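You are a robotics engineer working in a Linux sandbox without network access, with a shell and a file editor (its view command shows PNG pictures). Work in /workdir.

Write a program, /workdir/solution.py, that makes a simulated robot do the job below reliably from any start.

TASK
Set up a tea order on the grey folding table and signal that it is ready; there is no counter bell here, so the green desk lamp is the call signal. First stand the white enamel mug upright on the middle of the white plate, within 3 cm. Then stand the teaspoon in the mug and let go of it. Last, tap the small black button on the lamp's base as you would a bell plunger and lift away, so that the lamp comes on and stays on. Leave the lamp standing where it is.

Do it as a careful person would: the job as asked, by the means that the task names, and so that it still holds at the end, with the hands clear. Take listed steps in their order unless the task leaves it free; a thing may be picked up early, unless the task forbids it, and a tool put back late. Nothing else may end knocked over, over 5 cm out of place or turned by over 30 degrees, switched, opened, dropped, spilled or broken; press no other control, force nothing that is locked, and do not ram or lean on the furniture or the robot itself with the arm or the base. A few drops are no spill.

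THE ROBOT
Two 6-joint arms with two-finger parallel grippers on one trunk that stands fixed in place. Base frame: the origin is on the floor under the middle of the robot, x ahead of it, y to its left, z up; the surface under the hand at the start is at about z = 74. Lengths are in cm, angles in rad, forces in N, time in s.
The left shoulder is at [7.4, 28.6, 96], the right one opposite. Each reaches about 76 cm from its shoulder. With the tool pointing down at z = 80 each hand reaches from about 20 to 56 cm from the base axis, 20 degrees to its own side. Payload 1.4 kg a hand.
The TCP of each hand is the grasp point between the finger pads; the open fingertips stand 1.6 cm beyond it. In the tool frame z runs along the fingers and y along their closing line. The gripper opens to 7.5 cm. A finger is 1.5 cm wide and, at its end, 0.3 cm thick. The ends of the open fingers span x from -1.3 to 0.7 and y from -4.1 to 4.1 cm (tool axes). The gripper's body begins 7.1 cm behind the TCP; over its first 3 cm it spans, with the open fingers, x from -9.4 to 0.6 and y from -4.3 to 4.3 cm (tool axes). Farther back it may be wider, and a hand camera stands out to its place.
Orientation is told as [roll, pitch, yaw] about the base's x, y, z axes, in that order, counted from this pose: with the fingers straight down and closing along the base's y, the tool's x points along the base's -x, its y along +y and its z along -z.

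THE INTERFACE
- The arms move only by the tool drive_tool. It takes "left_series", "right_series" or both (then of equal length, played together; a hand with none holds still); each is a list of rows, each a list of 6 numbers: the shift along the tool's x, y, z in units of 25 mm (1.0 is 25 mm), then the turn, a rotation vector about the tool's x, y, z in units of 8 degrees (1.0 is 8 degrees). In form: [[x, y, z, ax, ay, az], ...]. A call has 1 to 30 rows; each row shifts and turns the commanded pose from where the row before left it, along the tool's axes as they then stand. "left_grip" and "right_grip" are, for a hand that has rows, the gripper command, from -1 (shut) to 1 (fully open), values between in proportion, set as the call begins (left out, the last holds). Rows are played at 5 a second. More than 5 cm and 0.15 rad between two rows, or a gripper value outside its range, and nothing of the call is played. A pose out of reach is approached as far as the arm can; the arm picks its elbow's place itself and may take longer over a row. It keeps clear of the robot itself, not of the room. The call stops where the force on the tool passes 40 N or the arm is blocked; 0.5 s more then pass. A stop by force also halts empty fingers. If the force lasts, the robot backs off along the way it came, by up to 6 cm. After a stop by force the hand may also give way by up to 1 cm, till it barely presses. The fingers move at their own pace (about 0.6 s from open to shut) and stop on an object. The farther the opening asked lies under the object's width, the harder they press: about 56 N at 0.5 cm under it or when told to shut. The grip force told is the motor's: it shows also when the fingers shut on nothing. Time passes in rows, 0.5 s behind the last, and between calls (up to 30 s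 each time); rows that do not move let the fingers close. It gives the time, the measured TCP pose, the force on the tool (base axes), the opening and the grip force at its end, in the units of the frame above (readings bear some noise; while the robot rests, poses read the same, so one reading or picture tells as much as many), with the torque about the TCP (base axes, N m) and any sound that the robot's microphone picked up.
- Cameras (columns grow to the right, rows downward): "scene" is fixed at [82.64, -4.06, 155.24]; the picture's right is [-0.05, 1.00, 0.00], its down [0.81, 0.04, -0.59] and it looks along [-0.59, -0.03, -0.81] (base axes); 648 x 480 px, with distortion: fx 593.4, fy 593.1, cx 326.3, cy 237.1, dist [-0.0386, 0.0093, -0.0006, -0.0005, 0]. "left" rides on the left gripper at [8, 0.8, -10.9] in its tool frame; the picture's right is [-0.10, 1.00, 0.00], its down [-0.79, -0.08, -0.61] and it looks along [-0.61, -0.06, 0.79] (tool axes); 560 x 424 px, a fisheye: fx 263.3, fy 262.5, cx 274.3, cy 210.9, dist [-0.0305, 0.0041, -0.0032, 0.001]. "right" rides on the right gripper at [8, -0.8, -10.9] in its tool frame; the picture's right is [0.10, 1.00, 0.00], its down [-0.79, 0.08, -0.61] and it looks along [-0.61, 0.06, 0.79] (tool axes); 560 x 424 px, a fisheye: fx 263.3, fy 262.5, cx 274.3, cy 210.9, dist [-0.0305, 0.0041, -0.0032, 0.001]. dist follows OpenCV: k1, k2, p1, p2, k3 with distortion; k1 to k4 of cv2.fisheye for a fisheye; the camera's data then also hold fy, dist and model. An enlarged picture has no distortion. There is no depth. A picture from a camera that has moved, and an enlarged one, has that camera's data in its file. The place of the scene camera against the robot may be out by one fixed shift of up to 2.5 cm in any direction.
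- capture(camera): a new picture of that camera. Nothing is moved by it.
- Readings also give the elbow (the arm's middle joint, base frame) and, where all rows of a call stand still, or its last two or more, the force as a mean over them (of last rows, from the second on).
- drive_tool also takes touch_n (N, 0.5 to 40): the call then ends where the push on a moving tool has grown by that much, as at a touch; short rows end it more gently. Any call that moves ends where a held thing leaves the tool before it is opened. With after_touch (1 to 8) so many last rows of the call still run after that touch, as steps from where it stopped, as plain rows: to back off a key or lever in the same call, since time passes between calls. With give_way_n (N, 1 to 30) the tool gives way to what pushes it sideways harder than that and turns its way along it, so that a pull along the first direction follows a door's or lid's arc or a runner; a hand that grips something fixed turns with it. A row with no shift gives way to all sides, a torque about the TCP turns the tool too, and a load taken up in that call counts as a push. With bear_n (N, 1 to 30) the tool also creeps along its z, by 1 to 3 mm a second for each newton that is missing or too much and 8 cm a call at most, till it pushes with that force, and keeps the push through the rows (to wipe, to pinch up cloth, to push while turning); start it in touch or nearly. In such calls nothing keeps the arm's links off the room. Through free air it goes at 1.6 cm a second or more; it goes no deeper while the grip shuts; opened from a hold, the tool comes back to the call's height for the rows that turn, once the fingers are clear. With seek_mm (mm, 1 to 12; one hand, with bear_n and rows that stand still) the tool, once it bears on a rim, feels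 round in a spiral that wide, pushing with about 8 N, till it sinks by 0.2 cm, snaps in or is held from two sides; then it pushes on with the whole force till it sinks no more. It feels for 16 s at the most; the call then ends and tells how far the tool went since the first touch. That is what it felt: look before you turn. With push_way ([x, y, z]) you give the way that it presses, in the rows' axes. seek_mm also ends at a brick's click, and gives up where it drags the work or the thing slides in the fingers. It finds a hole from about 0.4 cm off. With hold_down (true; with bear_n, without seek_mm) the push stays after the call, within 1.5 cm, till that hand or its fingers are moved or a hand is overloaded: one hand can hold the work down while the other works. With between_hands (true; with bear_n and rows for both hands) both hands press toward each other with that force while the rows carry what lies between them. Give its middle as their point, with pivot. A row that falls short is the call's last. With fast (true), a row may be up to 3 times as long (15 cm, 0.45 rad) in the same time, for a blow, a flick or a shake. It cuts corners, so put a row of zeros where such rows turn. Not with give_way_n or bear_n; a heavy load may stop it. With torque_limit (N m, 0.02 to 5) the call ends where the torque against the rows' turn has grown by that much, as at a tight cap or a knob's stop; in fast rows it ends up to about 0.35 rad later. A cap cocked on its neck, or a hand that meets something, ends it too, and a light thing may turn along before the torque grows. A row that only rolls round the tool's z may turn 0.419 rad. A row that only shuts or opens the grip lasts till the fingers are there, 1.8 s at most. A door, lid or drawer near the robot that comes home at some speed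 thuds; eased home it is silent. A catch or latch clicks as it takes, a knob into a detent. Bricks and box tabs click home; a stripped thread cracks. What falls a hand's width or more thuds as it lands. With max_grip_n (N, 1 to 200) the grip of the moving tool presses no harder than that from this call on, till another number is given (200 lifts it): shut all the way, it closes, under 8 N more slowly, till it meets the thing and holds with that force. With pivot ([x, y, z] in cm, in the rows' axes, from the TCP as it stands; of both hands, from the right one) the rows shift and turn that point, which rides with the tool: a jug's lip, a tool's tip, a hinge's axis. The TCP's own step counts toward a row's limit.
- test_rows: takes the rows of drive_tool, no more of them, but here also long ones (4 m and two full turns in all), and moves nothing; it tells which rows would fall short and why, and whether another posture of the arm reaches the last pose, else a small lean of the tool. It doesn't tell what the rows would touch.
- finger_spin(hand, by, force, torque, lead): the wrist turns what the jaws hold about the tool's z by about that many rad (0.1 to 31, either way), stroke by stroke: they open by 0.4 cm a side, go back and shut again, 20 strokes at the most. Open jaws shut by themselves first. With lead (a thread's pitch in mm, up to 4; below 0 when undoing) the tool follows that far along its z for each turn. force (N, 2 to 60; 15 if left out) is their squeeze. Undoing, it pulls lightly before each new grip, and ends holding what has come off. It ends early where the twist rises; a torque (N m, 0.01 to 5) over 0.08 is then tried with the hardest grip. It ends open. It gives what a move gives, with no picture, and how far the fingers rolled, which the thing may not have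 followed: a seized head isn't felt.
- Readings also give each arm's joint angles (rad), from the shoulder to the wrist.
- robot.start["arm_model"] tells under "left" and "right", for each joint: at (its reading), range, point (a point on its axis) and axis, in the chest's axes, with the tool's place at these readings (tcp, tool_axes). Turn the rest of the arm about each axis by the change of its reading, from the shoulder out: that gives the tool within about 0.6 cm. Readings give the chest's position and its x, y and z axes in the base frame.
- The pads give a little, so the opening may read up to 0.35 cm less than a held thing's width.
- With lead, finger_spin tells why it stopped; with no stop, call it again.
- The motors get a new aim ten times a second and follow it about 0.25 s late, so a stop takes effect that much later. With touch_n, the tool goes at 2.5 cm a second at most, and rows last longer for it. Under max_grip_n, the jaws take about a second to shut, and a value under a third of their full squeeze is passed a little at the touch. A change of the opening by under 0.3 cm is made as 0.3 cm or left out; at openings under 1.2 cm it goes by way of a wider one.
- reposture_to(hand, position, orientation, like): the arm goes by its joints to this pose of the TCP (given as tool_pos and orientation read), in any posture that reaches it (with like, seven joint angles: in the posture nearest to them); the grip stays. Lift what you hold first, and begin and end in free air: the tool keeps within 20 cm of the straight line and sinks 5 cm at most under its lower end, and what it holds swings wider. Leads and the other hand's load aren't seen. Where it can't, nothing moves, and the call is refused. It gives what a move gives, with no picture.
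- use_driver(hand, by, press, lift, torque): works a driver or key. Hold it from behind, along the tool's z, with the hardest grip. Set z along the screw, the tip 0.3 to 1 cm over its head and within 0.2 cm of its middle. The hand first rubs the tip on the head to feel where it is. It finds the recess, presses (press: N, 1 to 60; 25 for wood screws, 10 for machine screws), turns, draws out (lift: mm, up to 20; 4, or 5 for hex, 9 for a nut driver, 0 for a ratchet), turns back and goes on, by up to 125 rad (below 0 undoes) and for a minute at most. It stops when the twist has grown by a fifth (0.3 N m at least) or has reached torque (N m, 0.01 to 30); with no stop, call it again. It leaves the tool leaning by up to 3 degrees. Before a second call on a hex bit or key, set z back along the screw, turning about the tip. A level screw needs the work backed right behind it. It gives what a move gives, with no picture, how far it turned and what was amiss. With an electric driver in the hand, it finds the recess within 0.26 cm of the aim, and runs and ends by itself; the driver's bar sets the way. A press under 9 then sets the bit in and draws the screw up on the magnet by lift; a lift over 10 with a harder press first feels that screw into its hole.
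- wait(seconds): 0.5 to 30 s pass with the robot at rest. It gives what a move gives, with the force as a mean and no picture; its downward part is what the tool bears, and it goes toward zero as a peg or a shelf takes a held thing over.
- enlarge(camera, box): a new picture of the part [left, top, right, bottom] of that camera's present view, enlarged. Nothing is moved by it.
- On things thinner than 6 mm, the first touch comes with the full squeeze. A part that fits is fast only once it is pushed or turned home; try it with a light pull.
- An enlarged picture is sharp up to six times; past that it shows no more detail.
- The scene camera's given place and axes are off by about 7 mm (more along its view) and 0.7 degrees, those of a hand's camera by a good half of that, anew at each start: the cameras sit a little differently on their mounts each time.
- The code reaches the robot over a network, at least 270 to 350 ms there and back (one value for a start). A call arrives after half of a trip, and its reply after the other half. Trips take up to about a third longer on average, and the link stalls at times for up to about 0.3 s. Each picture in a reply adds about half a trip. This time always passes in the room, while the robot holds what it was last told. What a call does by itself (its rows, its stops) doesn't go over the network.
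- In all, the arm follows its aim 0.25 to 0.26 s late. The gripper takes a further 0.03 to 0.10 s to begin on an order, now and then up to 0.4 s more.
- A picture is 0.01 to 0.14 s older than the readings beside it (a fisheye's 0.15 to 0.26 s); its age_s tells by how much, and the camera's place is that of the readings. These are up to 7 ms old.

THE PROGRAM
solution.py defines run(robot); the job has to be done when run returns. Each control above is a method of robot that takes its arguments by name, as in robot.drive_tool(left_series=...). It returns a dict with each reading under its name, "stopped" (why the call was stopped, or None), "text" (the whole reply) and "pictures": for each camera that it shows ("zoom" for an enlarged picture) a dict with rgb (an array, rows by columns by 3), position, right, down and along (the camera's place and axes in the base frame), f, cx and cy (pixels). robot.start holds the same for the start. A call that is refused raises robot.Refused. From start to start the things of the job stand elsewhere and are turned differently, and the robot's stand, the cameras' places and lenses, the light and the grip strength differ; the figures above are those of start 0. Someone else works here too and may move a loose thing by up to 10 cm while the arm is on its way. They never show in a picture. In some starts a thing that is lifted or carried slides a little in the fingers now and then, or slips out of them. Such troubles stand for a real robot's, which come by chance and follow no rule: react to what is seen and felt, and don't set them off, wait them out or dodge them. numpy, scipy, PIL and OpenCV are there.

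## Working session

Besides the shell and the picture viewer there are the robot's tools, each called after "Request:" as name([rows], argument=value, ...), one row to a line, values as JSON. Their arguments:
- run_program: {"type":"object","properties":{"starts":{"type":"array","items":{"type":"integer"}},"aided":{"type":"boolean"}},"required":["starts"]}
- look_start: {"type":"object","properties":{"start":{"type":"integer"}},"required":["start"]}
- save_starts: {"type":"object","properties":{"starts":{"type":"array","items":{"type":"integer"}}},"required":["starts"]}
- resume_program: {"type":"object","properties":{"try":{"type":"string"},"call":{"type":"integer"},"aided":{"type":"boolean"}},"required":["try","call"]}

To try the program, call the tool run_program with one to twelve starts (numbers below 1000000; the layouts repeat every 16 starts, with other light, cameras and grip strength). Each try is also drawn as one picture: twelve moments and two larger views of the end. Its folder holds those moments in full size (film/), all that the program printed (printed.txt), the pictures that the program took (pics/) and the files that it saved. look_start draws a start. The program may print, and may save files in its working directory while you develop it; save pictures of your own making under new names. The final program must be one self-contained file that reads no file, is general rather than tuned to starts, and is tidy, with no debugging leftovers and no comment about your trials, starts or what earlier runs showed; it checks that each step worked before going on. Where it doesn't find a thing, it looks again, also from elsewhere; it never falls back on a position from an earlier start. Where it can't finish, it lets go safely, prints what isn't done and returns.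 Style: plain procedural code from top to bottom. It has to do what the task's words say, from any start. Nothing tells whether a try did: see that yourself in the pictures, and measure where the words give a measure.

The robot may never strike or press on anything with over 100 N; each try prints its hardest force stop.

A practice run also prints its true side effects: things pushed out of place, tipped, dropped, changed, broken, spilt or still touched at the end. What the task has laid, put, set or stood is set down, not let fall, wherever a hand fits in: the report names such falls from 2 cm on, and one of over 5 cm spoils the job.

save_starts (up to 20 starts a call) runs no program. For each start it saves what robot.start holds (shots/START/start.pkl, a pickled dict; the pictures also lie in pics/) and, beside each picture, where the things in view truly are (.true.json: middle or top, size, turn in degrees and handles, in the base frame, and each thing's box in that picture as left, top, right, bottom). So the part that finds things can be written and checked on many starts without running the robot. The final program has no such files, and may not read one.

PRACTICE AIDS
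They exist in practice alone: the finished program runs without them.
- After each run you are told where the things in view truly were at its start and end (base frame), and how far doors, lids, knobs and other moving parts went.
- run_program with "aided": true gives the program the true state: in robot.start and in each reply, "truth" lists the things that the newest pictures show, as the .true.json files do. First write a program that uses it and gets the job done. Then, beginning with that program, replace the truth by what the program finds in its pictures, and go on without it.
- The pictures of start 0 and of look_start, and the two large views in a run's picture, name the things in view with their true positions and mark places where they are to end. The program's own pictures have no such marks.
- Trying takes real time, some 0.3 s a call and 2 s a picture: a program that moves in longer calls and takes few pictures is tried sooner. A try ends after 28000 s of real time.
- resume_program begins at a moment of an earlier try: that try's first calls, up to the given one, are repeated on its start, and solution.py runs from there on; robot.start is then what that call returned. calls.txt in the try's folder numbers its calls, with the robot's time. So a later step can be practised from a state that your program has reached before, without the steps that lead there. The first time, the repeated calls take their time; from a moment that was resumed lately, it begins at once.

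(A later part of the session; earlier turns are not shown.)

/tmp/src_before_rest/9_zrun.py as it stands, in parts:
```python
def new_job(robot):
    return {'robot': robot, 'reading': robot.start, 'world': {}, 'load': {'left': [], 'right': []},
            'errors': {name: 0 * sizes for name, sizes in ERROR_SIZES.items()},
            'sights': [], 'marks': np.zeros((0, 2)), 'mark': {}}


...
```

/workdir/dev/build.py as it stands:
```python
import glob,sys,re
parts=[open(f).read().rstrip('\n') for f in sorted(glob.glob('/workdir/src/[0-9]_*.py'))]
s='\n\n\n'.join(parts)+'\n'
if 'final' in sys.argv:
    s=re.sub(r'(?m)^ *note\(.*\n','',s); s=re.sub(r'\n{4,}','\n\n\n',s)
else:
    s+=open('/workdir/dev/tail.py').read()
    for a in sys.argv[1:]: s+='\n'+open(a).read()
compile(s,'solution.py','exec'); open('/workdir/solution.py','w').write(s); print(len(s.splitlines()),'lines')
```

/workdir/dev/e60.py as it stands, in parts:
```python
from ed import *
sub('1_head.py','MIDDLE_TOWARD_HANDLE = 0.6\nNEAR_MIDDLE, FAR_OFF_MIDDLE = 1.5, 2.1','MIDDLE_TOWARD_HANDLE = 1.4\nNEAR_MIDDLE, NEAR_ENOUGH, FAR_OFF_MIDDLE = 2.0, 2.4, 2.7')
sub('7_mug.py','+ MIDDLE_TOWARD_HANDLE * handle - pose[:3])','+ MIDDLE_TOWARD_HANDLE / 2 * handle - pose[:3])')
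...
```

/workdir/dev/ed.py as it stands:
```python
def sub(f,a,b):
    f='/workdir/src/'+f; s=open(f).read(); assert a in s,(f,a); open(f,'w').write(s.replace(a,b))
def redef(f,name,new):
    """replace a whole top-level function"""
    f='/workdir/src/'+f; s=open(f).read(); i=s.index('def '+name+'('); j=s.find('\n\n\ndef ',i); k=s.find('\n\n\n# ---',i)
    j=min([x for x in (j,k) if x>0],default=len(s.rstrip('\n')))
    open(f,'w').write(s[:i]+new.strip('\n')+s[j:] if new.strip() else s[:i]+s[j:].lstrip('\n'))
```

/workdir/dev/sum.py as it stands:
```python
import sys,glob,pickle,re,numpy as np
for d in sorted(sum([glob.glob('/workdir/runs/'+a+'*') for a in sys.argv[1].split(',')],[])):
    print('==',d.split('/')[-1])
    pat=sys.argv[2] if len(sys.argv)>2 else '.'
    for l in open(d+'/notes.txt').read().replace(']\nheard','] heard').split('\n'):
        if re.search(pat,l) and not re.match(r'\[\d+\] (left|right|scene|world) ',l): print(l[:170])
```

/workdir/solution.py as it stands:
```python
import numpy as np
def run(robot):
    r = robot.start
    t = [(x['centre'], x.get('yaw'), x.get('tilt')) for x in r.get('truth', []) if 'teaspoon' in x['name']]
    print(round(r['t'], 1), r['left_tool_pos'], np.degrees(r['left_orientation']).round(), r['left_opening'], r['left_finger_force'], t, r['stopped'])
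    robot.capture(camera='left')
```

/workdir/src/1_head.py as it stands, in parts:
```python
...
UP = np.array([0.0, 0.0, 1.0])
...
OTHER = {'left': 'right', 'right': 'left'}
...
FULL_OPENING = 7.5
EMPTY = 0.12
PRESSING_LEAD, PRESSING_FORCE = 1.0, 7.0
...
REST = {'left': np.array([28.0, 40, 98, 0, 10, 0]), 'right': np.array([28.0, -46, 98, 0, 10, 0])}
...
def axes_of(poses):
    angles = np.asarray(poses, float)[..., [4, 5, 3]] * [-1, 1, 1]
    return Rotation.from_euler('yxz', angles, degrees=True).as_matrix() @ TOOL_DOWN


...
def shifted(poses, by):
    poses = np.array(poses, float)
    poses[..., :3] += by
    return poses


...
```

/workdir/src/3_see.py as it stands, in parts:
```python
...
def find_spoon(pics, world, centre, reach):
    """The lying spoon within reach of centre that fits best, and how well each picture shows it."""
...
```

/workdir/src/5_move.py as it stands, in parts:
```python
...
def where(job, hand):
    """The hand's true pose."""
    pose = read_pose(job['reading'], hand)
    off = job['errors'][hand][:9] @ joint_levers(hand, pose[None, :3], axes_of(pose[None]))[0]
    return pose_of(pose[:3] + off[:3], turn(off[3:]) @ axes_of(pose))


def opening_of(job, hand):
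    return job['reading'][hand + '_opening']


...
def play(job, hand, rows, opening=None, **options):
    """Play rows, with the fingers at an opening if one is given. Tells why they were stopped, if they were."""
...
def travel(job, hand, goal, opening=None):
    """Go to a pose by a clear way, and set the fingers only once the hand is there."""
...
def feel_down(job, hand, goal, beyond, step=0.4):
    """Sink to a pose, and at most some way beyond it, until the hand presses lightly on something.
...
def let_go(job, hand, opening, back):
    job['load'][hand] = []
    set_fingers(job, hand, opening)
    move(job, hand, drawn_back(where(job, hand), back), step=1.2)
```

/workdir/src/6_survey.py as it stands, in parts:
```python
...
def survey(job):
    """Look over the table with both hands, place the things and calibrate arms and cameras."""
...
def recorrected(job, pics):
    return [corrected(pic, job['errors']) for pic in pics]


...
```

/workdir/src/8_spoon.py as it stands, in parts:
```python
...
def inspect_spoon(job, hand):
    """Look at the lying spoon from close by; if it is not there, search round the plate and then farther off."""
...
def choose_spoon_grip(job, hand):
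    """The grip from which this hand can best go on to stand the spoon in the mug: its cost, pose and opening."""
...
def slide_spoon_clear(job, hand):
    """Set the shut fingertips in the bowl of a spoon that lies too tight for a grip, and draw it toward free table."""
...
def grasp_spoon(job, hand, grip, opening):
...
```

```bash
cd /workdir && python3 - <<'EOF'
import sys; sys.path.insert(0,'/workdir/dev')
from load import *
from collections import Counter
c=Counter()
for d in sorted(glob.glob('/workdir/runs/02[0-9]*')+glob.glob('/workdir/runs/030*')):
    if not os.path.exists(d+'/log.pkl'): continue
    s,log=pickle.load(open(d+'/log.pkl','rb'))
    for n,kk,r in log:
        for h in REST:
            if n=='drive_tool' and r[h+'_opening']<0.45: c[r[h+'_opening']]+=1
print(sorted(c.items()))
EOF
grep -n "def grasp_spoon" -A 14 src/8_spoon.py; grep -n "def lay_spoon_back" -A 12 src/8_spoon.py; grep -n "def stand_spoon_in_mug" -A 34 src/8_spoon.py | grep note; cat dev/tail.py | head -40
```

```text
[(0.0, 8929), (0.13, 14), (0.16, 19), (0.17, 34), (0.18, 13), (0.38, 13)]
134:def grasp_spoon(job, hand, grip, opening):
135-    grip, lead = touch_down_at_spoon(job, hand, grip, opening)
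136-    stopped = set_fingers(job, hand, 0.0)
137-    note('gripped', lead, grip, where(job, hand), opening_of(job, hand))
138-    if stopped or opening_of(job, hand) > 1.2:
139-        let_go(job, hand, opening, 6.0)
140-        raise Setback('the fingers met something other than the teaspoon')
141-    job['picked'] = pose = where(job, hand)
142-    hold_spoon(job, hand, spoon_in_tool(np.r_[pose[:2], grip[2], pose[3:]], job['world']))
143-    check_still_held(job, hand, 'teaspoon', move(job, hand, shifted(pose, (4.0 + lead) * UP), step=1.0))
144-
145-
146-def check_spoon_hold(job, hand, pic):
147-    """Measure in a side view how the spoon sits in the hand; it may have slid along or swung about the fingers."""
148-    pose = where(job, hand)
200:def lay_spoon_back(job, hand):
201-    """Lay a spoon that is still held down where it was taken; one that has slipped out is expected under the hand."""
202-    if opening_of(job, hand) > EMPTY:
203-        travel(job, OTHER[hand], REST[OTHER[hand]])
204-        travel(job, hand, shifted(job['picked'], 5.0 * UP))
205-        feel_down(job, hand, job['picked'], 0.4)
206-        let_go(job, hand, 2.4, 5.0)
207-    else:
208-        job['load'][hand] = []
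209-        job['world']['spoon'][:2] = where(job, hand)[:2] + (axes_of(where(job, hand)) @ job['hold'][0])[:2]
210-
211-
212-def spoon_stands(job, hand, likely):


# ======== development wrapper
import pickle as _pk, time as _tm, traceback as _tb
_LOG = []; _OUT = []; _JOB = []
def note(*a):
    _OUT.append('[%d] ' % len(_LOG) + ' '.join(str(np.round(np.asarray(x, float), 2).tolist()) if isinstance(x, (np.ndarray, float, np.floating)) else str(x) for x in a))
def _strip(r):
    r = dict(r)
    if 'pictures' in r: r['pictures'] = {c: {k: v for k, v in p.items() if k != 'rgb'} for c, p in r['pictures'].items()}
    return r
class _Spy:
    def __init__(s, robot): s._r = robot; s.start = robot.start; s.Refused = robot.Refused
    def __getattr__(s, n):
        f = getattr(s._r, n)
        def g(**k):
            r = f(**k); _LOG.append((n, k, _strip(r)))
            if r.get('stopped'): note('STOP', r['stopped'][:75])
            return r
        return g
def _trace(name):
    f = globals()[name]
    def g(*a, **k):
        t = _tm.process_time()
        try: r = f(*a, **k)
        except Exception as e:
            note(name, 'raised', repr(e)); raise
        note(name, [x for x in a if isinstance(x, str)], '%.1fs' % (_tm.process_time() - t), '->', *(r if isinstance(r, tuple) else [r])[:_TRACE[name]])
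        return r
    globals()[name] = g
_new_job = new_job
def new_job(robot):
    j = _new_job(robot); _JOB.append(j); return j
_run = run
def run(robot):
    for n in _TRACE:
        if n in globals(): _trace(n)
    try: (globals().get('_probe') or _run)(_Spy(robot))
    except Exception: print(_tb.format_exc()[-900:])
    if _JOB:
```

```bash
cd /workdir && cat > dev/e64.py <<'EOF'
from ed import *
sub('1_head.py','EMPTY = 0.12','EMPTY = 0.01')
redef('8_spoon.py','lay_spoon_back','''
def slipped_out(job):
    return 'left the tool' in job['reading']['text']


def lay_spoon_back(job, hand):
    """Lay the spoon down where it was taken; if it has slipped out or does so on the way, expect it under the hand.

    The opening cannot settle whether it is still held, for pinched by its faces it is very thin.
    """
    try:
        if not slipped_out(job):
            travel(job, OTHER[hand], REST[OTHER[hand]])
            travel(job, hand, shifted(job['picked'], 5.0 * UP))
            feel_down(job, hand, job['picked'], 0.4)
            let_go(job, hand, 2.4, 5.0)
    except Setback:
        if not slipped_out(job):
            raise
    pose, job['load'][hand] = where(job, hand), []
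    job['world']['spoon'][:2] = (pose[:3] + axes_of(pose) @ job['hold'][0])[:2]
''')
s=open('/workdir/src/8_spoon.py').read(); print(s[s.index('def stand_spoon_in_mug'):])
EOF
python3 dev/e64.py; cat dev/p_cycle.py
```

```text
def stand_spoon_in_mug(job):
    world = job['world']
    world['spoon'] = find_spoon(recorrected(job, job['pics']), world, WORK_AREA, 36)[0]
    job['spoon home'], hand, unseen = world['spoon'].copy(), None, False
    for _ in range(12):
        hand = OTHER[hand] if unseen else best_spoon_grip(job)[0]
        unseen, put_in = True, False
        try:
            travel(job, OTHER[hand], REST[OTHER[hand]])
            inspect_spoon(job, hand)
            unseen = False
            hand, cost, grip, opening = best_spoon_grip(job, hand)
            travel(job, OTHER[hand], REST[OTHER[hand]])
            if cost > 12:
                slide_spoon_clear(job, hand)
                continue
            grasp_spoon(job, hand, grip, opening)
            put_spoon_in(job, hand)
            put_in = True
        except Setback as setback:
            print('Trying the teaspoon again:', setback)
            if job['load'][hand]:
                lay_spoon_back(job, hand)
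        stands = spoon_stands(job, OTHER[hand], put_in)
        if mug_off_middle(world) > FAR_OFF_MIDDLE:
            world.pop('spoon stands', None)
            stand_mug_on_plate(job)
            stands = stands and spoon_stands(job, OTHER[hand], True)
        if stands:
            return
    raise Setback('the teaspoon does not stand in the mug')

# practice only: the spoon is carried over the mug and laid back several times, gripped at different places; the lamp is skipped
_put = put_spoon_in; _grips = spoon_grips
def put_spoon_in(job, hand):
    global SPOON_GRIP
    job['cycle'] = job.get('cycle', 0) + 1
    if job['cycle'] > 5: return _put(job, hand)
    SPOON_GRIP = [-2.0, -4.0][job['cycle'] % 2]
    poses, cost = poses_in_mug(job, hand, job['hold'], np.arange(-170, 171, 10))
    goal = poses[(cost + np.abs(poses[:, 3] - where(job, hand)[3]) / 200).argmin()]
    travel(job, hand, shifted(goal, SPOON_DIP * UP))
    raise Setback('cycle')
_stands = spoon_stands
def spoon_stands(job, hand, likely): return _stands(job, hand, likely) if likely or job['reading'].get('slipped') else False
def switch_lamp_on(job): pass
```

```bash
cd /workdir && cat > dev/e65.py <<'EOF'
from ed import *
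sub('8_spoon.py','''            let_go(job, hand, 2.4, 5.0)
    except Setback:''','''            let_go(job, hand, 2.4, 5.0)
            return
    except Setback:''')
sub('8_spoon.py',"job['spoon home'], hand, unseen = world['spoon'].copy(), None, False","job['spoon home'], hand, unseen = world['spoon'].copy(), None, 0")
sub('8_spoon.py',"unseen, put_in = True, False","unseen, put_in = unseen + 1, False")
sub('8_spoon.py',"            unseen = False\n","            unseen = 0\n")
sub('8_spoon.py',"""        if stands:
            return
""","""        if stands:
            return
        if unseen == 4:
            break
""")
EOF
python3 dev/e65.py; cat > dev/p_cycle.py <<'EOF'
# practice only: the spoon is lifted, carried and laid back many times, with full and with light squeeze by turns
def _probe(robot):
    job = new_job(robot); survey(job); world = job['world']
    world['spoon'] = find_spoon(recorrected(job, job['pics']), world, WORK_AREA, 36)[0]
    job['spoon home'] = world['spoon'].copy(); out = []; hand = 'left'
    for i in range(12):
        squeeze = [200, 15][i % 2]; stage = 'find'; o = [0, 0]
        try:
            travel(job, OTHER[hand], REST[OTHER[hand]]); inspect_spoon(job, hand)
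            fake = dict(job, world=dict(world, mug=world['plate'] + 6.5 * UP))
            cost, grip, opening = choose_spoon_grip(fake, hand)
            if cost > 12: slide_spoon_clear(job, hand); continue
            play(job, hand, [STILL], max_grip_n=squeeze)
            stage = 'lift'; grasp_spoon(job, hand, grip, opening); o[0] = opening_of(job, hand)
            stage = 'carry'; p = where(job, hand)
            travel(job, hand, p + np.r_[(np.array([38, 8]) - p[:2]) * .5, 12, 0, 0, 0]); play(job, hand, [STILL] * 10); o[1] = opening_of(job, hand)
            stage = 'ok' if o[1] > 0 else 'gone'
        except Setback as s: pass
        out.append('%d:%s(%.2f,%.2f)' % (squeeze, stage, *o))
        if job['load'][hand]: lay_spoon_back(job, hand)
    print(' '.join(out))
EOF
python3 dev/build.py dev/p_cycle.py
```

```text
1704 lines
```

Request:
run_program(starts=[1311,52,1313,213], aided=true)

```text
start 1311: the program ran to its end; ended at 625 s after 392 calls; force stops 0; side effects: none; picture: runs/036_start1311/film.png
truly, at the start (base frame, cm): enamel mug middle [52.9, -18.5, 78.0], turned -90.0 degrees; side plate middle [33.3, -0.7, 75.0], turned -67.0 degrees; teaspoon middle [34.0, 28.1, 74.7], turned -174.0 degrees; lamp button middle [54.2, 22.3, 76.6], slid to -0.0 (shut 0.0, open 0.3); lamp gooseneck middle [60.7, 18.2, 96.7], turned to -0.0 degrees (shut -70.0, open 70.0); lamp neck middle [59.5, 23.7, 91.3], turned to 0.2 degrees (shut -35.0, open 30.0); lamp shade middle [62.7, 11.4, 97.9], turned to 0.0 degrees (shut -50.0, open 40.0); desk lamp middle [59.2, 20.3, 80.8], turned -90.0 degrees
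truly, at the end (base frame, cm): enamel mug middle [52.9, -18.5, 78.0], turned -90.0 degrees; side plate middle [33.3, -0.7, 75.0], turned -67.0 degrees; teaspoon middle [41.0, 15.9, 74.7], turned 158.0 degrees; lamp button middle [54.2, 22.3, 76.6], slid to -0.0 (shut 0.0, open 0.3); desk lamp middle [59.2, 20.3, 80.8], turned -90.0 degrees; lamp neck middle [59.5, 23.7, 91.3], turned to 0.3 degrees (shut -35.0, open 30.0); packet of labels middle [60.8, 33.6, 74.6], turned -90.0 degrees; lamp gooseneck middle [60.7, 18.2, 96.7], turned to -0.0 degrees (shut -70.0, open 70.0); lamp shade middle [62.7, 11.4, 97.8], turned to 0.1 degrees (shut -50.0, open 40.0); pencil eraser middle [67.5, 33.1, 74.8], turned -98.0 degrees; mint tea sachet middle [80.1, -6.7, 76.9], turned -99.0 degrees
truly, parts that move: lamp button slides from 0 (shut) to 3 (open) mm: -0 at the start, -0 to -0 on the way, -0 at the end; lamp gooseneck turns from -70 (shut) to 70 (open) degrees: -0 at the start, -0 to -0 on the way, -0 at the end; lamp neck turns from -35 (shut) to 30 (open) degrees: 0.2 at the start, 0.2 to 0.3 on the way, 0.3 at the end; lamp shade turns from -50 (shut) to 40 (open) degrees: 0 at the start, 0 to 0.1 on the way, 0.1 at the end; locking tongue turns from 0 (shut) to 60 (open) degrees: -6 at the start, -6 to -6 on the way, -6 at the end; locking tab turns from 0 (shut) to 90 (open) degrees: -0 at the start, -0 to -0 on the way, -0 at the end
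200:carry(0.64,0.00) 15:carry(0.72,0.00) 200:ok(0.64,0.64) 15:ok(0.64,0.64) 200:ok(0.64,0.64) 15:ok(0.68,0.68) 200:ok(0.64,0.64) 15:ok(0.64,0.64) 200:ok(0.64,0.64) 15:ok(0.64,0.64) 200:carry(0.64,0.00) 15:ok(0.64,0.64)

start 52: the program ran to its end; ended at 646 s after 372 calls; force stops 0; side effects: none; picture: runs/036_start52/film.png
truly, at the start (base frame, cm): enamel mug middle [63.0, -24.6, 78.0], turned -90.0 degrees; side plate middle [35.7, -10.0, 75.0], turned 104.0 degrees; teaspoon middle [45.7, 19.8, 74.7], turned -110.0 degrees; lamp button middle [59.2, 17.3, 76.6], slid to -0.0 (shut 0.0, open 0.3); lamp gooseneck middle [65.7, 13.2, 96.7], turned to -0.0 degrees (shut -70.0, open 70.0); lamp neck middle [64.5, 18.7, 91.3], turned to 0.2 degrees (shut -35.0, open 30.0); lamp shade middle [67.7, 6.4, 97.9], turned to 0.0 degrees (shut -50.0, open 40.0); desk lamp middle [64.2, 15.3, 80.8], turned -90.0 degrees
truly, at the end (base frame, cm): enamel mug middle [63.0, -24.6, 78.0], turned -90.0 degrees; side plate middle [35.7, -10.0, 75.0], turned 104.0 degrees; teaspoon middle [40.4, 18.4, 74.7], turned -111.0 degrees; lamp button middle [59.2, 17.3, 76.6], slid to -0.0 (shut 0.0, open 0.3); desk lamp middle [64.2, 15.3, 80.8], turned -90.0 degrees; packet of labels middle [65.8, 28.6, 74.6], turned -90.0 degrees; lamp neck middle [64.5, 18.7, 91.3], turned to 0.2 degrees (shut -35.0, open 30.0); pencil eraser middle [72.5, 28.1, 74.8], turned -98.0 degrees; lamp gooseneck middle [65.7, 13.2, 96.7], turned to -0.0 degrees (shut -70.0, open 70.0); lamp shade middle [67.7, 6.4, 97.9], turned to 0.0 degrees (shut -50.0, open 40.0)
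truly, parts that move: lamp button slides from 0 (shut) to 3 (open) mm: -0 at the start, -0 to -0 on the way, -0 at the end; lamp gooseneck turns from -70 (shut) to 70 (open) degrees: -0 at the start, -0 to -0 on the way, -0 at the end; lamp neck turns from -35 (shut) to 30 (open) degrees: 0.2 at the start, 0.2 to 0.2 on the way, 0.2 at the end; lamp shade turns from -50 (shut) to 40 (open) degrees: 0 at the start, 0 to 0 on the way, 0 at the end
200:lift(0.00,0.00) 15:ok(0.70,0.70) 200:ok(0.68,0.68) 15:carry(0.68,0.00) 200:ok(0.64,0.64) 15:ok(0.70,0.70) 200:ok(0.64,0.64) 15:ok(0.66,0.64) 200:ok(0.16,0.16) 15:ok(0.68,0.68) 200:ok(0.66,0.66) 15:ok(0.68,0.68)

start 1313: the program ran to its end; ended at 720 s after 444 calls; force stops 0; side effects: none; picture: runs/036_start1313/film.png
truly, at the start (base frame, cm): enamel mug middle [56.9, -7.5, 78.0], turned -90.0 degrees; side plate middle [32.6, 5.2, 75.0], turned -151.0 degrees; teaspoon middle [32.4, 24.4, 74.7], turned 2.0 degrees; lamp button middle [54.2, 22.3, 76.6], slid to -0.0 (shut 0.0, open 0.3); lamp neck middle [59.5, 23.7, 91.3], turned to 0.2 degrees (shut -35.0, open 30.0); lamp gooseneck middle [60.7, 18.2, 96.7], turned to -0.0 degrees (shut -70.0, open 70.0); lamp shade middle [62.7, 11.4, 97.9], turned to 0.0 degrees (shut -50.0, open 40.0); desk lamp middle [59.2, 20.3, 80.8], turned -90.0 degrees; packet of labels middle [60.8, 33.6, 74.6], turned -90.0 degrees
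truly, at the end (base frame, cm): enamel mug middle [56.9, -7.5, 78.0], turned -90.0 degrees; side plate middle [32.6, 5.2, 75.0], turned -151.0 degrees; teaspoon middle [32.7, 16.3, 75.0], turned -18.0 degrees; lamp button middle [54.2, 22.3, 76.6], slid to -0.0 (shut 0.0, open 0.3); desk lamp middle [59.2, 20.3, 80.8], turned -90.0 degrees; lamp neck middle [59.5, 23.7, 91.3], turned to 0.2 degrees (shut -35.0, open 30.0); lamp gooseneck middle [60.7, 18.2, 96.7], turned to -0.0 degrees (shut -70.0, open 70.0); lamp shade middle [62.7, 11.4, 97.9], turned to 0.0 degrees (shut -50.0, open 40.0); packet of labels middle [60.8, 33.6, 74.6], turned -90.0 degrees; pencil eraser middle [67.5, 33.1, 74.8], turned -98.0 degrees
truly, parts that move: lamp button slides from 0 (shut) to 3 (open) mm: -0 at the start, -0 to -0 on the way, -0 at the end; lamp neck turns from -35 (shut) to 30 (open) degrees: 0.2 at the start, 0.2 to 0.2 on the way, 0.2 at the end; lamp gooseneck turns from -70 (shut) to 70 (open) degrees: -0 at the start, -0 to -0 on the way, -0 at the end; lamp shade turns from -50 (shut) to 40 (open) degrees: 0 at the start, 0 to 0 on the way, 0 at the end; locking tongue turns from 0 (shut) to 60 (open) degrees: -6 at the start, -6 to -6 on the way, -6 at the end
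200:lift(0.00,0.00) 15:ok(0.61,0.61) 200:ok(0.71,0.68) 15:find(0.00,0.00) 200:find(0.00,0.00) 15:find(0.00,0.00) 200:find(0.00,0.00) 15:find(0.00,0.00) 200:find(0.00,0.00) 15:find(0.00,0.00) 200:find(0.00,0.00) 15:find(0.00,0.00)

start 213: the program ran to its end; ended at 703 s after 387 calls; force stops 0; side effects: none; picture: runs/036_start213/film.png
truly, at the start (base frame, cm): enamel mug middle [60.8, -21.6, 78.0], turned -90.0 degrees; side plate middle [43.5, -15.4, 75.0], turned -98.0 degrees; teaspoon middle [30.7, 25.4, 74.7], turned 55.0 degrees; lamp button middle [54.2, 17.3, 76.6], slid to -0.0 (shut 0.0, open 0.3); lamp gooseneck middle [60.7, 13.2, 96.7], turned to -0.0 degrees (shut -70.0, open 70.0); lamp neck middle [59.5, 18.7, 91.3], turned to 0.2 degrees (shut -35.0, open 30.0); lamp shade middle [62.7, 6.4, 97.9], turned to 0.0 degrees (shut -50.0, open 40.0); desk lamp middle [59.2, 15.3, 80.8], turned -90.0 degrees; packet of labels middle [60.8, 28.6, 74.6], turned -90.0 degrees
truly, at the end (base frame, cm): enamel mug middle [60.8, -21.6, 78.0], turned -90.0 degrees; side plate middle [43.5, -15.4, 75.0], turned -98.0 degrees; teaspoon middle [40.2, 5.6, 74.8], turned 27.0 degrees; lamp button middle [54.2, 17.3, 76.6], slid to -0.0 (shut 0.0, open 0.3); desk lamp middle [59.2, 15.3, 80.8], turned -90.0 degrees; lamp neck middle [59.5, 18.7, 91.3], turned to 0.2 degrees (shut -35.0, open 30.0); lamp gooseneck middle [60.7, 13.2, 96.7], turned to -0.0 degrees (shut -70.0, open 70.0); lamp shade middle [62.7, 6.4, 97.9], turned to 0.0 degrees (shut -50.0, open 40.0); packet of labels middle [60.8, 28.6, 74.6], turned -90.0 degrees; pencil eraser middle [67.5, 28.1, 74.8], turned -98.0 degrees
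truly, parts that move: lamp button slides from 0 (shut) to 3 (open) mm: -0 at the start, -0 to -0 on the way, -0 at the end; lamp gooseneck turns from -70 (shut) to 70 (open) degrees: -0 at the start, -0 to -0 on the way, -0 at the end; lamp neck turns from -35 (shut) to 30 (open) degrees: 0.2 at the start, 0.2 to 0.2 on the way, 0.2 at the end; lamp shade turns from -50 (shut) to 40 (open) degrees: 0 at the start, 0 to 0 on the way, 0 at the end
200:ok(0.66,0.66) 15:carry(0.66,0.00) 200:ok(0.75,0.75) 15:ok(0.75,0.75) 200:ok(0.74,0.74) 15:ok(0.82,0.82) 200:ok(0.74,0.74) 15:ok(0.82,0.82) 200:ok(0.74,0.74) 15:ok(0.80,0.80) 200:ok(0.74,0.74) 15:ok(0.83,0.83)
```

```bash
cd /workdir && ls && ls dev && python3 dev/sum.py 036_start1313 'spoon|slide|STOP|find' | tail -60
```

```text
dev
pics
runs
shots
solution.py
solution_final_v1.py
solution_final_v2.py
src
start0
a_calib.py
a_calib2.py
a_calib3.py
arm.py
base.py
build.py
c1.py
c2.py
c3.py
e30.py
e31.py
e32.py
e33.py
e34.py
e35.py
e36.py
e37.py
e38.py
e39.py
e60.py
e63.py
e64.py
e65.py
ed.py
ends.py
kin.py
lead.py
lint.py
load.py
mk.sh
motion.py
mugf.pkl
mugviews.pkl
p_calib.py
p_close.py
p_cycle.py
p_drop.py
p_drop2.py
p_loop.py
p_tap.py
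p_touch.py
rep.py
rings.py
scene_fix.pkl
sights.pkl
sp.py
spoonviews.pkl
sum.py
t0.py
t1.py
t10.py
t11.py
t12.py
t2.py
t20.py
t21.py
t22.py
t23.py
t24.py
t25.py
t3.py
t30.py
t31.py
t32.py
t33.py
t34.py
t35.py
t36.py
t37.py
t38.py
t39.py
t4.py
t40.py
t41.py
t42.py
t43.py
t44.py
t45.py
t46.py
t47.py
t48.py
t49.py
t5.py
t50.py
t51.py
t52.py
t53.py
t6.py
t61.py
t62.py
t7.py
t8.py
t9.py
tail.py
tr.py
util.py
[145] spoon [29.9, 15.01, 74.7, 7.66] [0.21, 0.21]
[149] spoon [32.14, 16.53, 74.7, 347.16] [0.29, 0.13]
[155] spoon [31.4, 16.69, 74.7, 350.68] [0.22, 0.23, 0.19]
[159] spoon [30.83, 16.55, 74.7, -9.75] [0.21, 0.28]
[165] spoon [32.23, 16.04, 74.7, 343.16] [0.18, 0.26, 0.14]
[169] spoon [30.72, 16.62, 74.7, -9.75] [0.13, 0.32]
[175] spoon [31.93, 16.25, 74.7, -14.16] [0.18, 0.22, 0.17]
[180] spoon [30.08, 14.96, 75.06, 7.59] [0.19, 0.23]
[184] spoon [32.0, 16.56, 74.7, -14.59] [0.27, 0.11]
[190] spoon [31.45, 16.71, 74.7, 350.25] [0.21, 0.22, 0.17]
[194] spoon [30.39, 16.67, 74.7, 351.0] [0.21, 0.34]
[200] spoon [31.94, 16.34, 74.7, 345.07] [0.16, 0.22, 0.18]
[204] spoon [30.18, 16.72, 74.7, -8.84] [0.17, 0.29]
[210] spoon [31.57, 16.47, 74.7, -14.66] [0.18, 0.18, 0.22]
[215] spoon [30.08, 16.69, 74.7, 346.75] [0.17, 0.24]
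[221] spoon [31.67, 16.48, 74.7, 346.59] [0.15, 0.19, 0.17]
[225] spoon [32.64, 16.35, 74.7, -14.59] [0.3, 0.13]
[231] spoon [31.27, 16.7, 74.7, 350.59] [0.24, 0.24, 0.18]
[235] spoon [30.47, 16.62, 74.7, -9.75] [0.21, 0.28]
[241] spoon [32.0, 16.28, 74.7, 344.91] [0.17, 0.2, 0.2]
[245] spoon [30.35, 16.79, 74.7, -9.68] [0.19, 0.31]
[251] spoon [31.01, 16.72, 74.7, 349.75] [0.23, 0.2, 0.2]
[256] spoon [30.45, 15.01, 75.09, 12.0] [0.2, 0.2]
[260] spoon [32.34, 16.41, 74.7, -12.84] [0.29, 0.14]
[266] spoon [31.19, 16.64, 74.7, 348.68] [0.19, 0.23, 0.19]
[270] spoon [30.63, 16.54, 74.7, -9.75] [0.18, 0.34]
[276] spoon [30.93, 16.65, 74.7, -9.91] [0.24, 0.17, 0.18]
[280] spoon [30.8, 16.62, 74.7, 346.32] [0.13, 0.3]
[286] spoon [32.17, 16.28, 74.7, 345.75] [0.16, 0.2, 0.18]
[291] spoon [30.61, 16.67, 74.7, -14.18] [0.15, 0.25]
[297] spoon [30.95, 16.72, 74.7, -9.75] [0.2, 0.19, 0.19]
[301] spoon [32.13, 16.49, 74.7, 347.09] [0.31, 0.15]
[307] spoon [31.42, 16.71, 74.7, 350.25] [0.23, 0.23, 0.19]
[311] spoon [30.92, 16.61, 74.7, 350.16] [0.19, 0.27]
[317] spoon [31.03, 16.72, 74.7, 349.68] [0.2, 0.2, 0.2]
[321] spoon [30.17, 16.81, 74.7, -9.68] [0.15, 0.32]
[327] spoon [31.79, 16.31, 74.7, -14.32] [0.19, 0.2, 0.22]
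[332] spoon [30.21, 16.6, 74.7, 346.59] [0.15, 0.27]
[338] spoon [32.28, 16.11, 74.7, 344.91] [0.16, 0.23, 0.16]
[342] spoon [32.02, 16.56, 74.7, -13.41] [0.28, 0.15]
[348] spoon [31.19, 16.73, 74.7, -9.82] [0.22, 0.22, 0.19]
[352] spoon [31.22, 16.59, 74.7, -10.66] [0.22, 0.25]
[358] spoon [31.13, 16.73, 74.7, 349.41] [0.22, 0.19, 0.18]
[362] spoon [30.0, 16.84, 74.7, -8.84] [0.14, 0.32]
[368] spoon [30.98, 16.7, 74.7, -10.25] [0.2, 0.19, 0.2]
[373] spoon [31.02, 16.66, 74.7, 350.09] [0.15, 0.27]
[379] spoon [31.66, 16.45, 74.7, -13.18] [0.17, 0.21, 0.16]
[383] spoon [32.11, 16.5, 74.7, -12.91] [0.28, 0.11]
[389] spoon [31.13, 16.78, 74.7, -9.82] [0.2, 0.21, 0.17]
[393] spoon [31.32, 16.52, 74.7, 348.5] [0.22, 0.31]
[399] spoon [30.53, 16.75, 74.7, 350.16] [0.19, 0.19, 0.2]
[403] spoon [32.81, 15.76, 74.7, 345.34] [0.09, 0.36]
[409] spoon [31.0, 16.76, 74.7, -10.59] [0.23, 0.22, 0.19]
[414] spoon [31.01, 16.67, 74.7, 349.75] [0.15, 0.26]
[420] spoon [30.76, 16.76, 74.7, -8.91] [0.22, 0.18, 0.17]
[424] spoon [32.08, 16.44, 74.7, -12.91] [0.3, 0.1]
[430] spoon [31.13, 16.8, 74.7, 350.59] [0.21, 0.23, 0.15]
[434] spoon [30.05, 16.66, 74.7, -8.84] [0.24, 0.21]
[438] spoon [30.17, 16.81, 74.7, -9.68] [0.15, 0.3]
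[444] spoon [32.18, 16.19, 74.7, -14.59] [0.17, 0.21, 0.17]
```

```bash
cd /workdir && wc -l src/*.py && cat src/1_head.py
```

```text
  165 src/1_head.py
   93 src/2_arm.py
  339 src/3_see.py
   57 src/4_calib.py
  227 src/5_move.py
  127 src/6_survey.py
  225 src/7_mug.py
  281 src/8_spoon.py
   85 src/9_lamp.py
   25 src/9_zrun.py
 1624 total
"""Tea order: mug onto the plate, teaspoon into the mug, then tap the lamp on.

Lengths are in cm. A pose is [x, y, z, heading, pitch, roll] with angles in degrees;
a positive pitch leans the fingers toward the heading.
"""
from itertools import compress

import cv2
import numpy as np
from scipy.ndimage import maximum_filter1d
from scipy.optimize import least_squares
from scipy.spatial.distance import cdist
from scipy.spatial.transform import Rotation

UP = np.array([0.0, 0.0, 1.0])
TABLE = 74.0
WORK_AREA = np.array([45.0, 0.0, TABLE])

# The robot.
OTHER = {'left': 'right', 'right': 'left'}
SHOULDER = {'left': np.array([6.0, 30.0, 96.0]), 'right': np.array([6.0, -30.0, 96.0])}
TOOL_DOWN = np.diag([-1.0, 1.0, -1.0])
UPPER_ARM, FOREARM, WRIST_LINK = 26.4, 25.22, 7.38
WRIST_TO_TCP = np.array([4.33, 0.0, 16.7])
JOINT_MIN = np.array([-2.5, -1.5, 0.24, -1.536, -1.536, -2.059])
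JOINT_MAX = np.array([2.5, 2.0, 3.054, 1.536, 1.536, 2.059])
HAND_WEIGHT_AT = np.array([-3.3, 0.0, -11.0])
CAMERA_IN_TOOL = np.array([8.0, 0.0, -10.9])
CLEAR_OF_FINGERS = np.array([-0.31, 0.0, 0.95])
FARTHEST = 66.0
FINGERTIP = np.array([0.1, 0.0, 1.55])
FINGERTIP_EDGE = np.array([0.4, 0.0, 1.5])
FINGER_PAD = np.array([-0.3, 0.0, 0.3])
MARGIN = 3.0
FULL_OPENING = 7.5
EMPTY = 0.01
PRESSING_LEAD, PRESSING_FORCE = 1.0, 7.0
STILL = [0.0] * 6
REST = {'left': np.array([28.0, 40, 98, 0, 10, 0]), 'right': np.array([28.0, -46, 98, 0, 10, 0])}
# Poses from which each hand's camera takes in the table.
LOOKOUTS = {
    'right': [(32, -22, 96, 0, 8, 0), (40, -26, 94, 55, 15, 0), (39, -4, 95, -40, 13, 0), (30, -12, 92, 15, 28, 0)],
    'left': [(33, 16, 96, -10, 0, 0), (40, 20, 92, 10, 10, 0), (35, -3, 95, 22, 18, 0), (38, 14, 95, -55, 18, 0)]}
# Likely sizes of what is calibrated. For an arm: six joint offsets, the sag of two wrist joints, its height,
# and the shift and turn of its camera. For the scene camera: its shift and turn.
ARM_ERROR_SIZES = np.repeat([0.04, 0.001, 0.0025, 0.3, 0.35, 0.007], [6, 1, 1, 1, 3, 3])
ERROR_SIZES = {'left': ARM_ERROR_SIZES, 'right': ARM_ERROR_SIZES, 'scene': np.repeat([1.5, 0.015], 3)}
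# Balls (x, y from the pad, z, radius) that fill one finger, tip first.
FINGER = [(-0.3, 0.15, 1.0, 0.6), (0.1, 0.4, -1.0, 0.6), (-1.2, 0.4, -1.0, 0.6), (0.0, 0.9, -3.0, 0.8),
          (-2.4, 0.7, -3.0, 0.7), (-0.2, 1.7, -5.0, 0.9), (-4.5, 0.9, -5.0, 0.8), (-0.2, 2.6, -6.8, 0.9),
          (-4.5, 1.6, -6.8, 0.9), (-8.4, 1.1, -6.6, 0.9)]
FINGER_END_BALLS = 10
# Balls (x, y, z, radius) that fill the gripper's body, its motor and the camera on its bracket.
PALM = [(x, y, -8.4, 1.4) for x in (-8.3, -4.4, -0.5) for y in (-3.2, 0.0, 3.2)] + [
    (-8.3, 0, -11.0, 1.8), (-4.3, 0, -12.0, 3.2), (-4.3, 0, -15.5, 3.2),
    (2.0, 0, -13.0, 1.0), (5.0, 0, -12.4, 1.0), (8.6, 0, -11.7, 2.2)]

# The things: radius and height above the table of the rim by which each is seen.
RIM = {'plate': (10.0, 1.9), 'mug': (4.25, 7.75)}
LEAST_SHARE = {'plate': 0.45, 'mug': 0.6}
PLATE_FLOOR = 0.7
PLATE_WELL = 6.2
MUG_FLOOR = 0.5
MUG_FOOT = 3.7
SPOON_GRIP = -2.2
EDGE_ROLL = 7.0
SPOON_OPENINGS = (3.0, 1.8)
SPOON_DIP = 10.5
SPOON_BOWL = 4.7
MUG_OPENING = 3.6
MIDDLE_TOWARD_HANDLE = 1.4
NEAR_MIDDLE, NEAR_ENOUGH, FAR_OFF_MIDDLE = 2.0, 2.4, 2.7
CARRY_HEIGHT = 4.0
HANDLE_COST = 1.0
# Points (from the mug's axis, below its rim) along the outer part of its handle.
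HANDLE = np.array([(5.4, 0.7), (6.2, 0.9), (6.9, 1.5), (7.3, 2.5), (7.1, 3.5), (6.5, 4.4)])
# The lamp in its own frame, as cones (from, to, radius, radius): foot, stem and neck, shade.
LAMP_FOOT = ((0, 0, 0), (0, 0, 2.2), 8.8, 8.3)
LAMP_NECK = [((0, 5.4, 0), (0, 5.4, 14), 1.2, 1.0), ((0, 5.6, 13.5), (0.8, 0.3, 20.8), 1.0, 1.0),
             ((0.8, 0.5, 20.6), (2.2, -4.6, 24.6), 1.0, 1.0)]
LAMP_SHADE = [((2.3, -4.6, 29.2), (3.2, -8.2, 24.6), 2.5, 2.8), ((3.2, -8.2, 24.6), (3.7, -10.2, 22.0), 3.0, 4.4),
              ((3.7, -10.2, 22.0), (4.6, -13.5, 17.7), 4.4, 5.3)]
BUTTON_ON_LAMP = np.array([-5.0, 2.0, 2.3])
COLLAR_WIDTH = 2.2
CAP_HEIGHT = 0.55
HOVER = 3.0
LIT_SPOT = np.array([4.0, -20.0, 0.0])
# The teaspoon as it lies, from its middle toward the bowl: (place, height, half width).
SPOON = np.array([(-6.6, 0.15, 0.45), (-5.5, 0.2, 0.48), (-4.5, 0.3, 0.45), (-3.5, 0.45, 0.4), (-2.5, 0.6, 0.35),
                  (-1.5, 0.8, 0.3), (-0.5, 0.95, 0.25), (0.5, 1.15, 0.2), (1.5, 1.25, 0.2),
                  (3.2, 0.9, 1.1), (4.0, 0.8, 1.4), (4.8, 0.8, 1.45), (5.6, 0.8, 1.3), (6.3, 0.8, 0.95)])
BEYOND_SPOON = np.array([(-8.2, 0.1, 0.6), (-7.5, 0.1, 0.5), (7.5, 0.8, 0.6), (8.2, 0.8, 0.8)])
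SPOON_HALF = 7.0
SPOON_MIDDLE = 0.7
MOTTLED = 0.08
SPOON_SHOWS = 0.24


class Setback(Exception):
    """A step did not go as planned."""


# ---------------------------------------------------------------- geometry

def turn(vector):
    return cv2.Rodrigues(np.asarray(vector, float))[0]


def unit(v):
    return v / np.linalg.norm(v, axis=-1, keepdims=True)


def level(degrees):
    """Level unit vectors with these headings."""
    a = np.radians(degrees)
    return np.stack([np.cos(a), np.sin(a), np.zeros_like(a)], -1)


def heading_of(v):
    return np.degrees(np.arctan2(v[..., 1], v[..., 0]))


def wrap(degrees):
    return (degrees + 180.0) % 360.0 - 180.0


def grid(*ranges):
    """Every combination of the ranges, one to a row."""
    return np.stack(np.meshgrid(*ranges, indexing='ij'), -1).reshape(-1, len(ranges)).astype(float)


def axes_of(poses):
    angles = np.asarray(poses, float)[..., [4, 5, 3]] * [-1, 1, 1]
    return Rotation.from_euler('yxz', angles, degrees=True).as_matrix() @ TOOL_DOWN


def pose_of(P, R):
    pitch, roll, heading = Rotation.from_matrix(R @ TOOL_DOWN).as_euler('yxz', degrees=True)
    return np.r_[P, heading, -pitch, roll]


def read_pose(reading, hand):
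    R = Rotation.from_euler('xyz', reading[hand + '_orientation']).as_matrix() @ TOOL_DOWN
    return pose_of(reading[hand + '_tool_pos'], R)


def poses_with(point_in_tool, place, heading, pitch, roll=0.0):
    """The poses that bring a point of the tool to a place."""
    angles = np.stack(np.broadcast_arrays(np.asarray(heading, float), pitch, roll), -1)
    R = axes_of(np.concatenate([angles, angles], -1))
    return np.concatenate([place - np.einsum('...ij,...j->...i', R, point_in_tool), angles], -1)


def shifted(poses, by):
    poses = np.array(poses, float)
    poses[..., :3] += by
    return poses


def between(a, b, step=2.5, degrees=6.0):
    """Poses from just after a up to b."""
    n = np.ceil(max(np.linalg.norm(b[:3] - a[:3]) / step, np.linalg.norm(b[3:] - a[3:]) / degrees, 1))
    return np.linspace(a, b, int(n) + 1)[1:]
```

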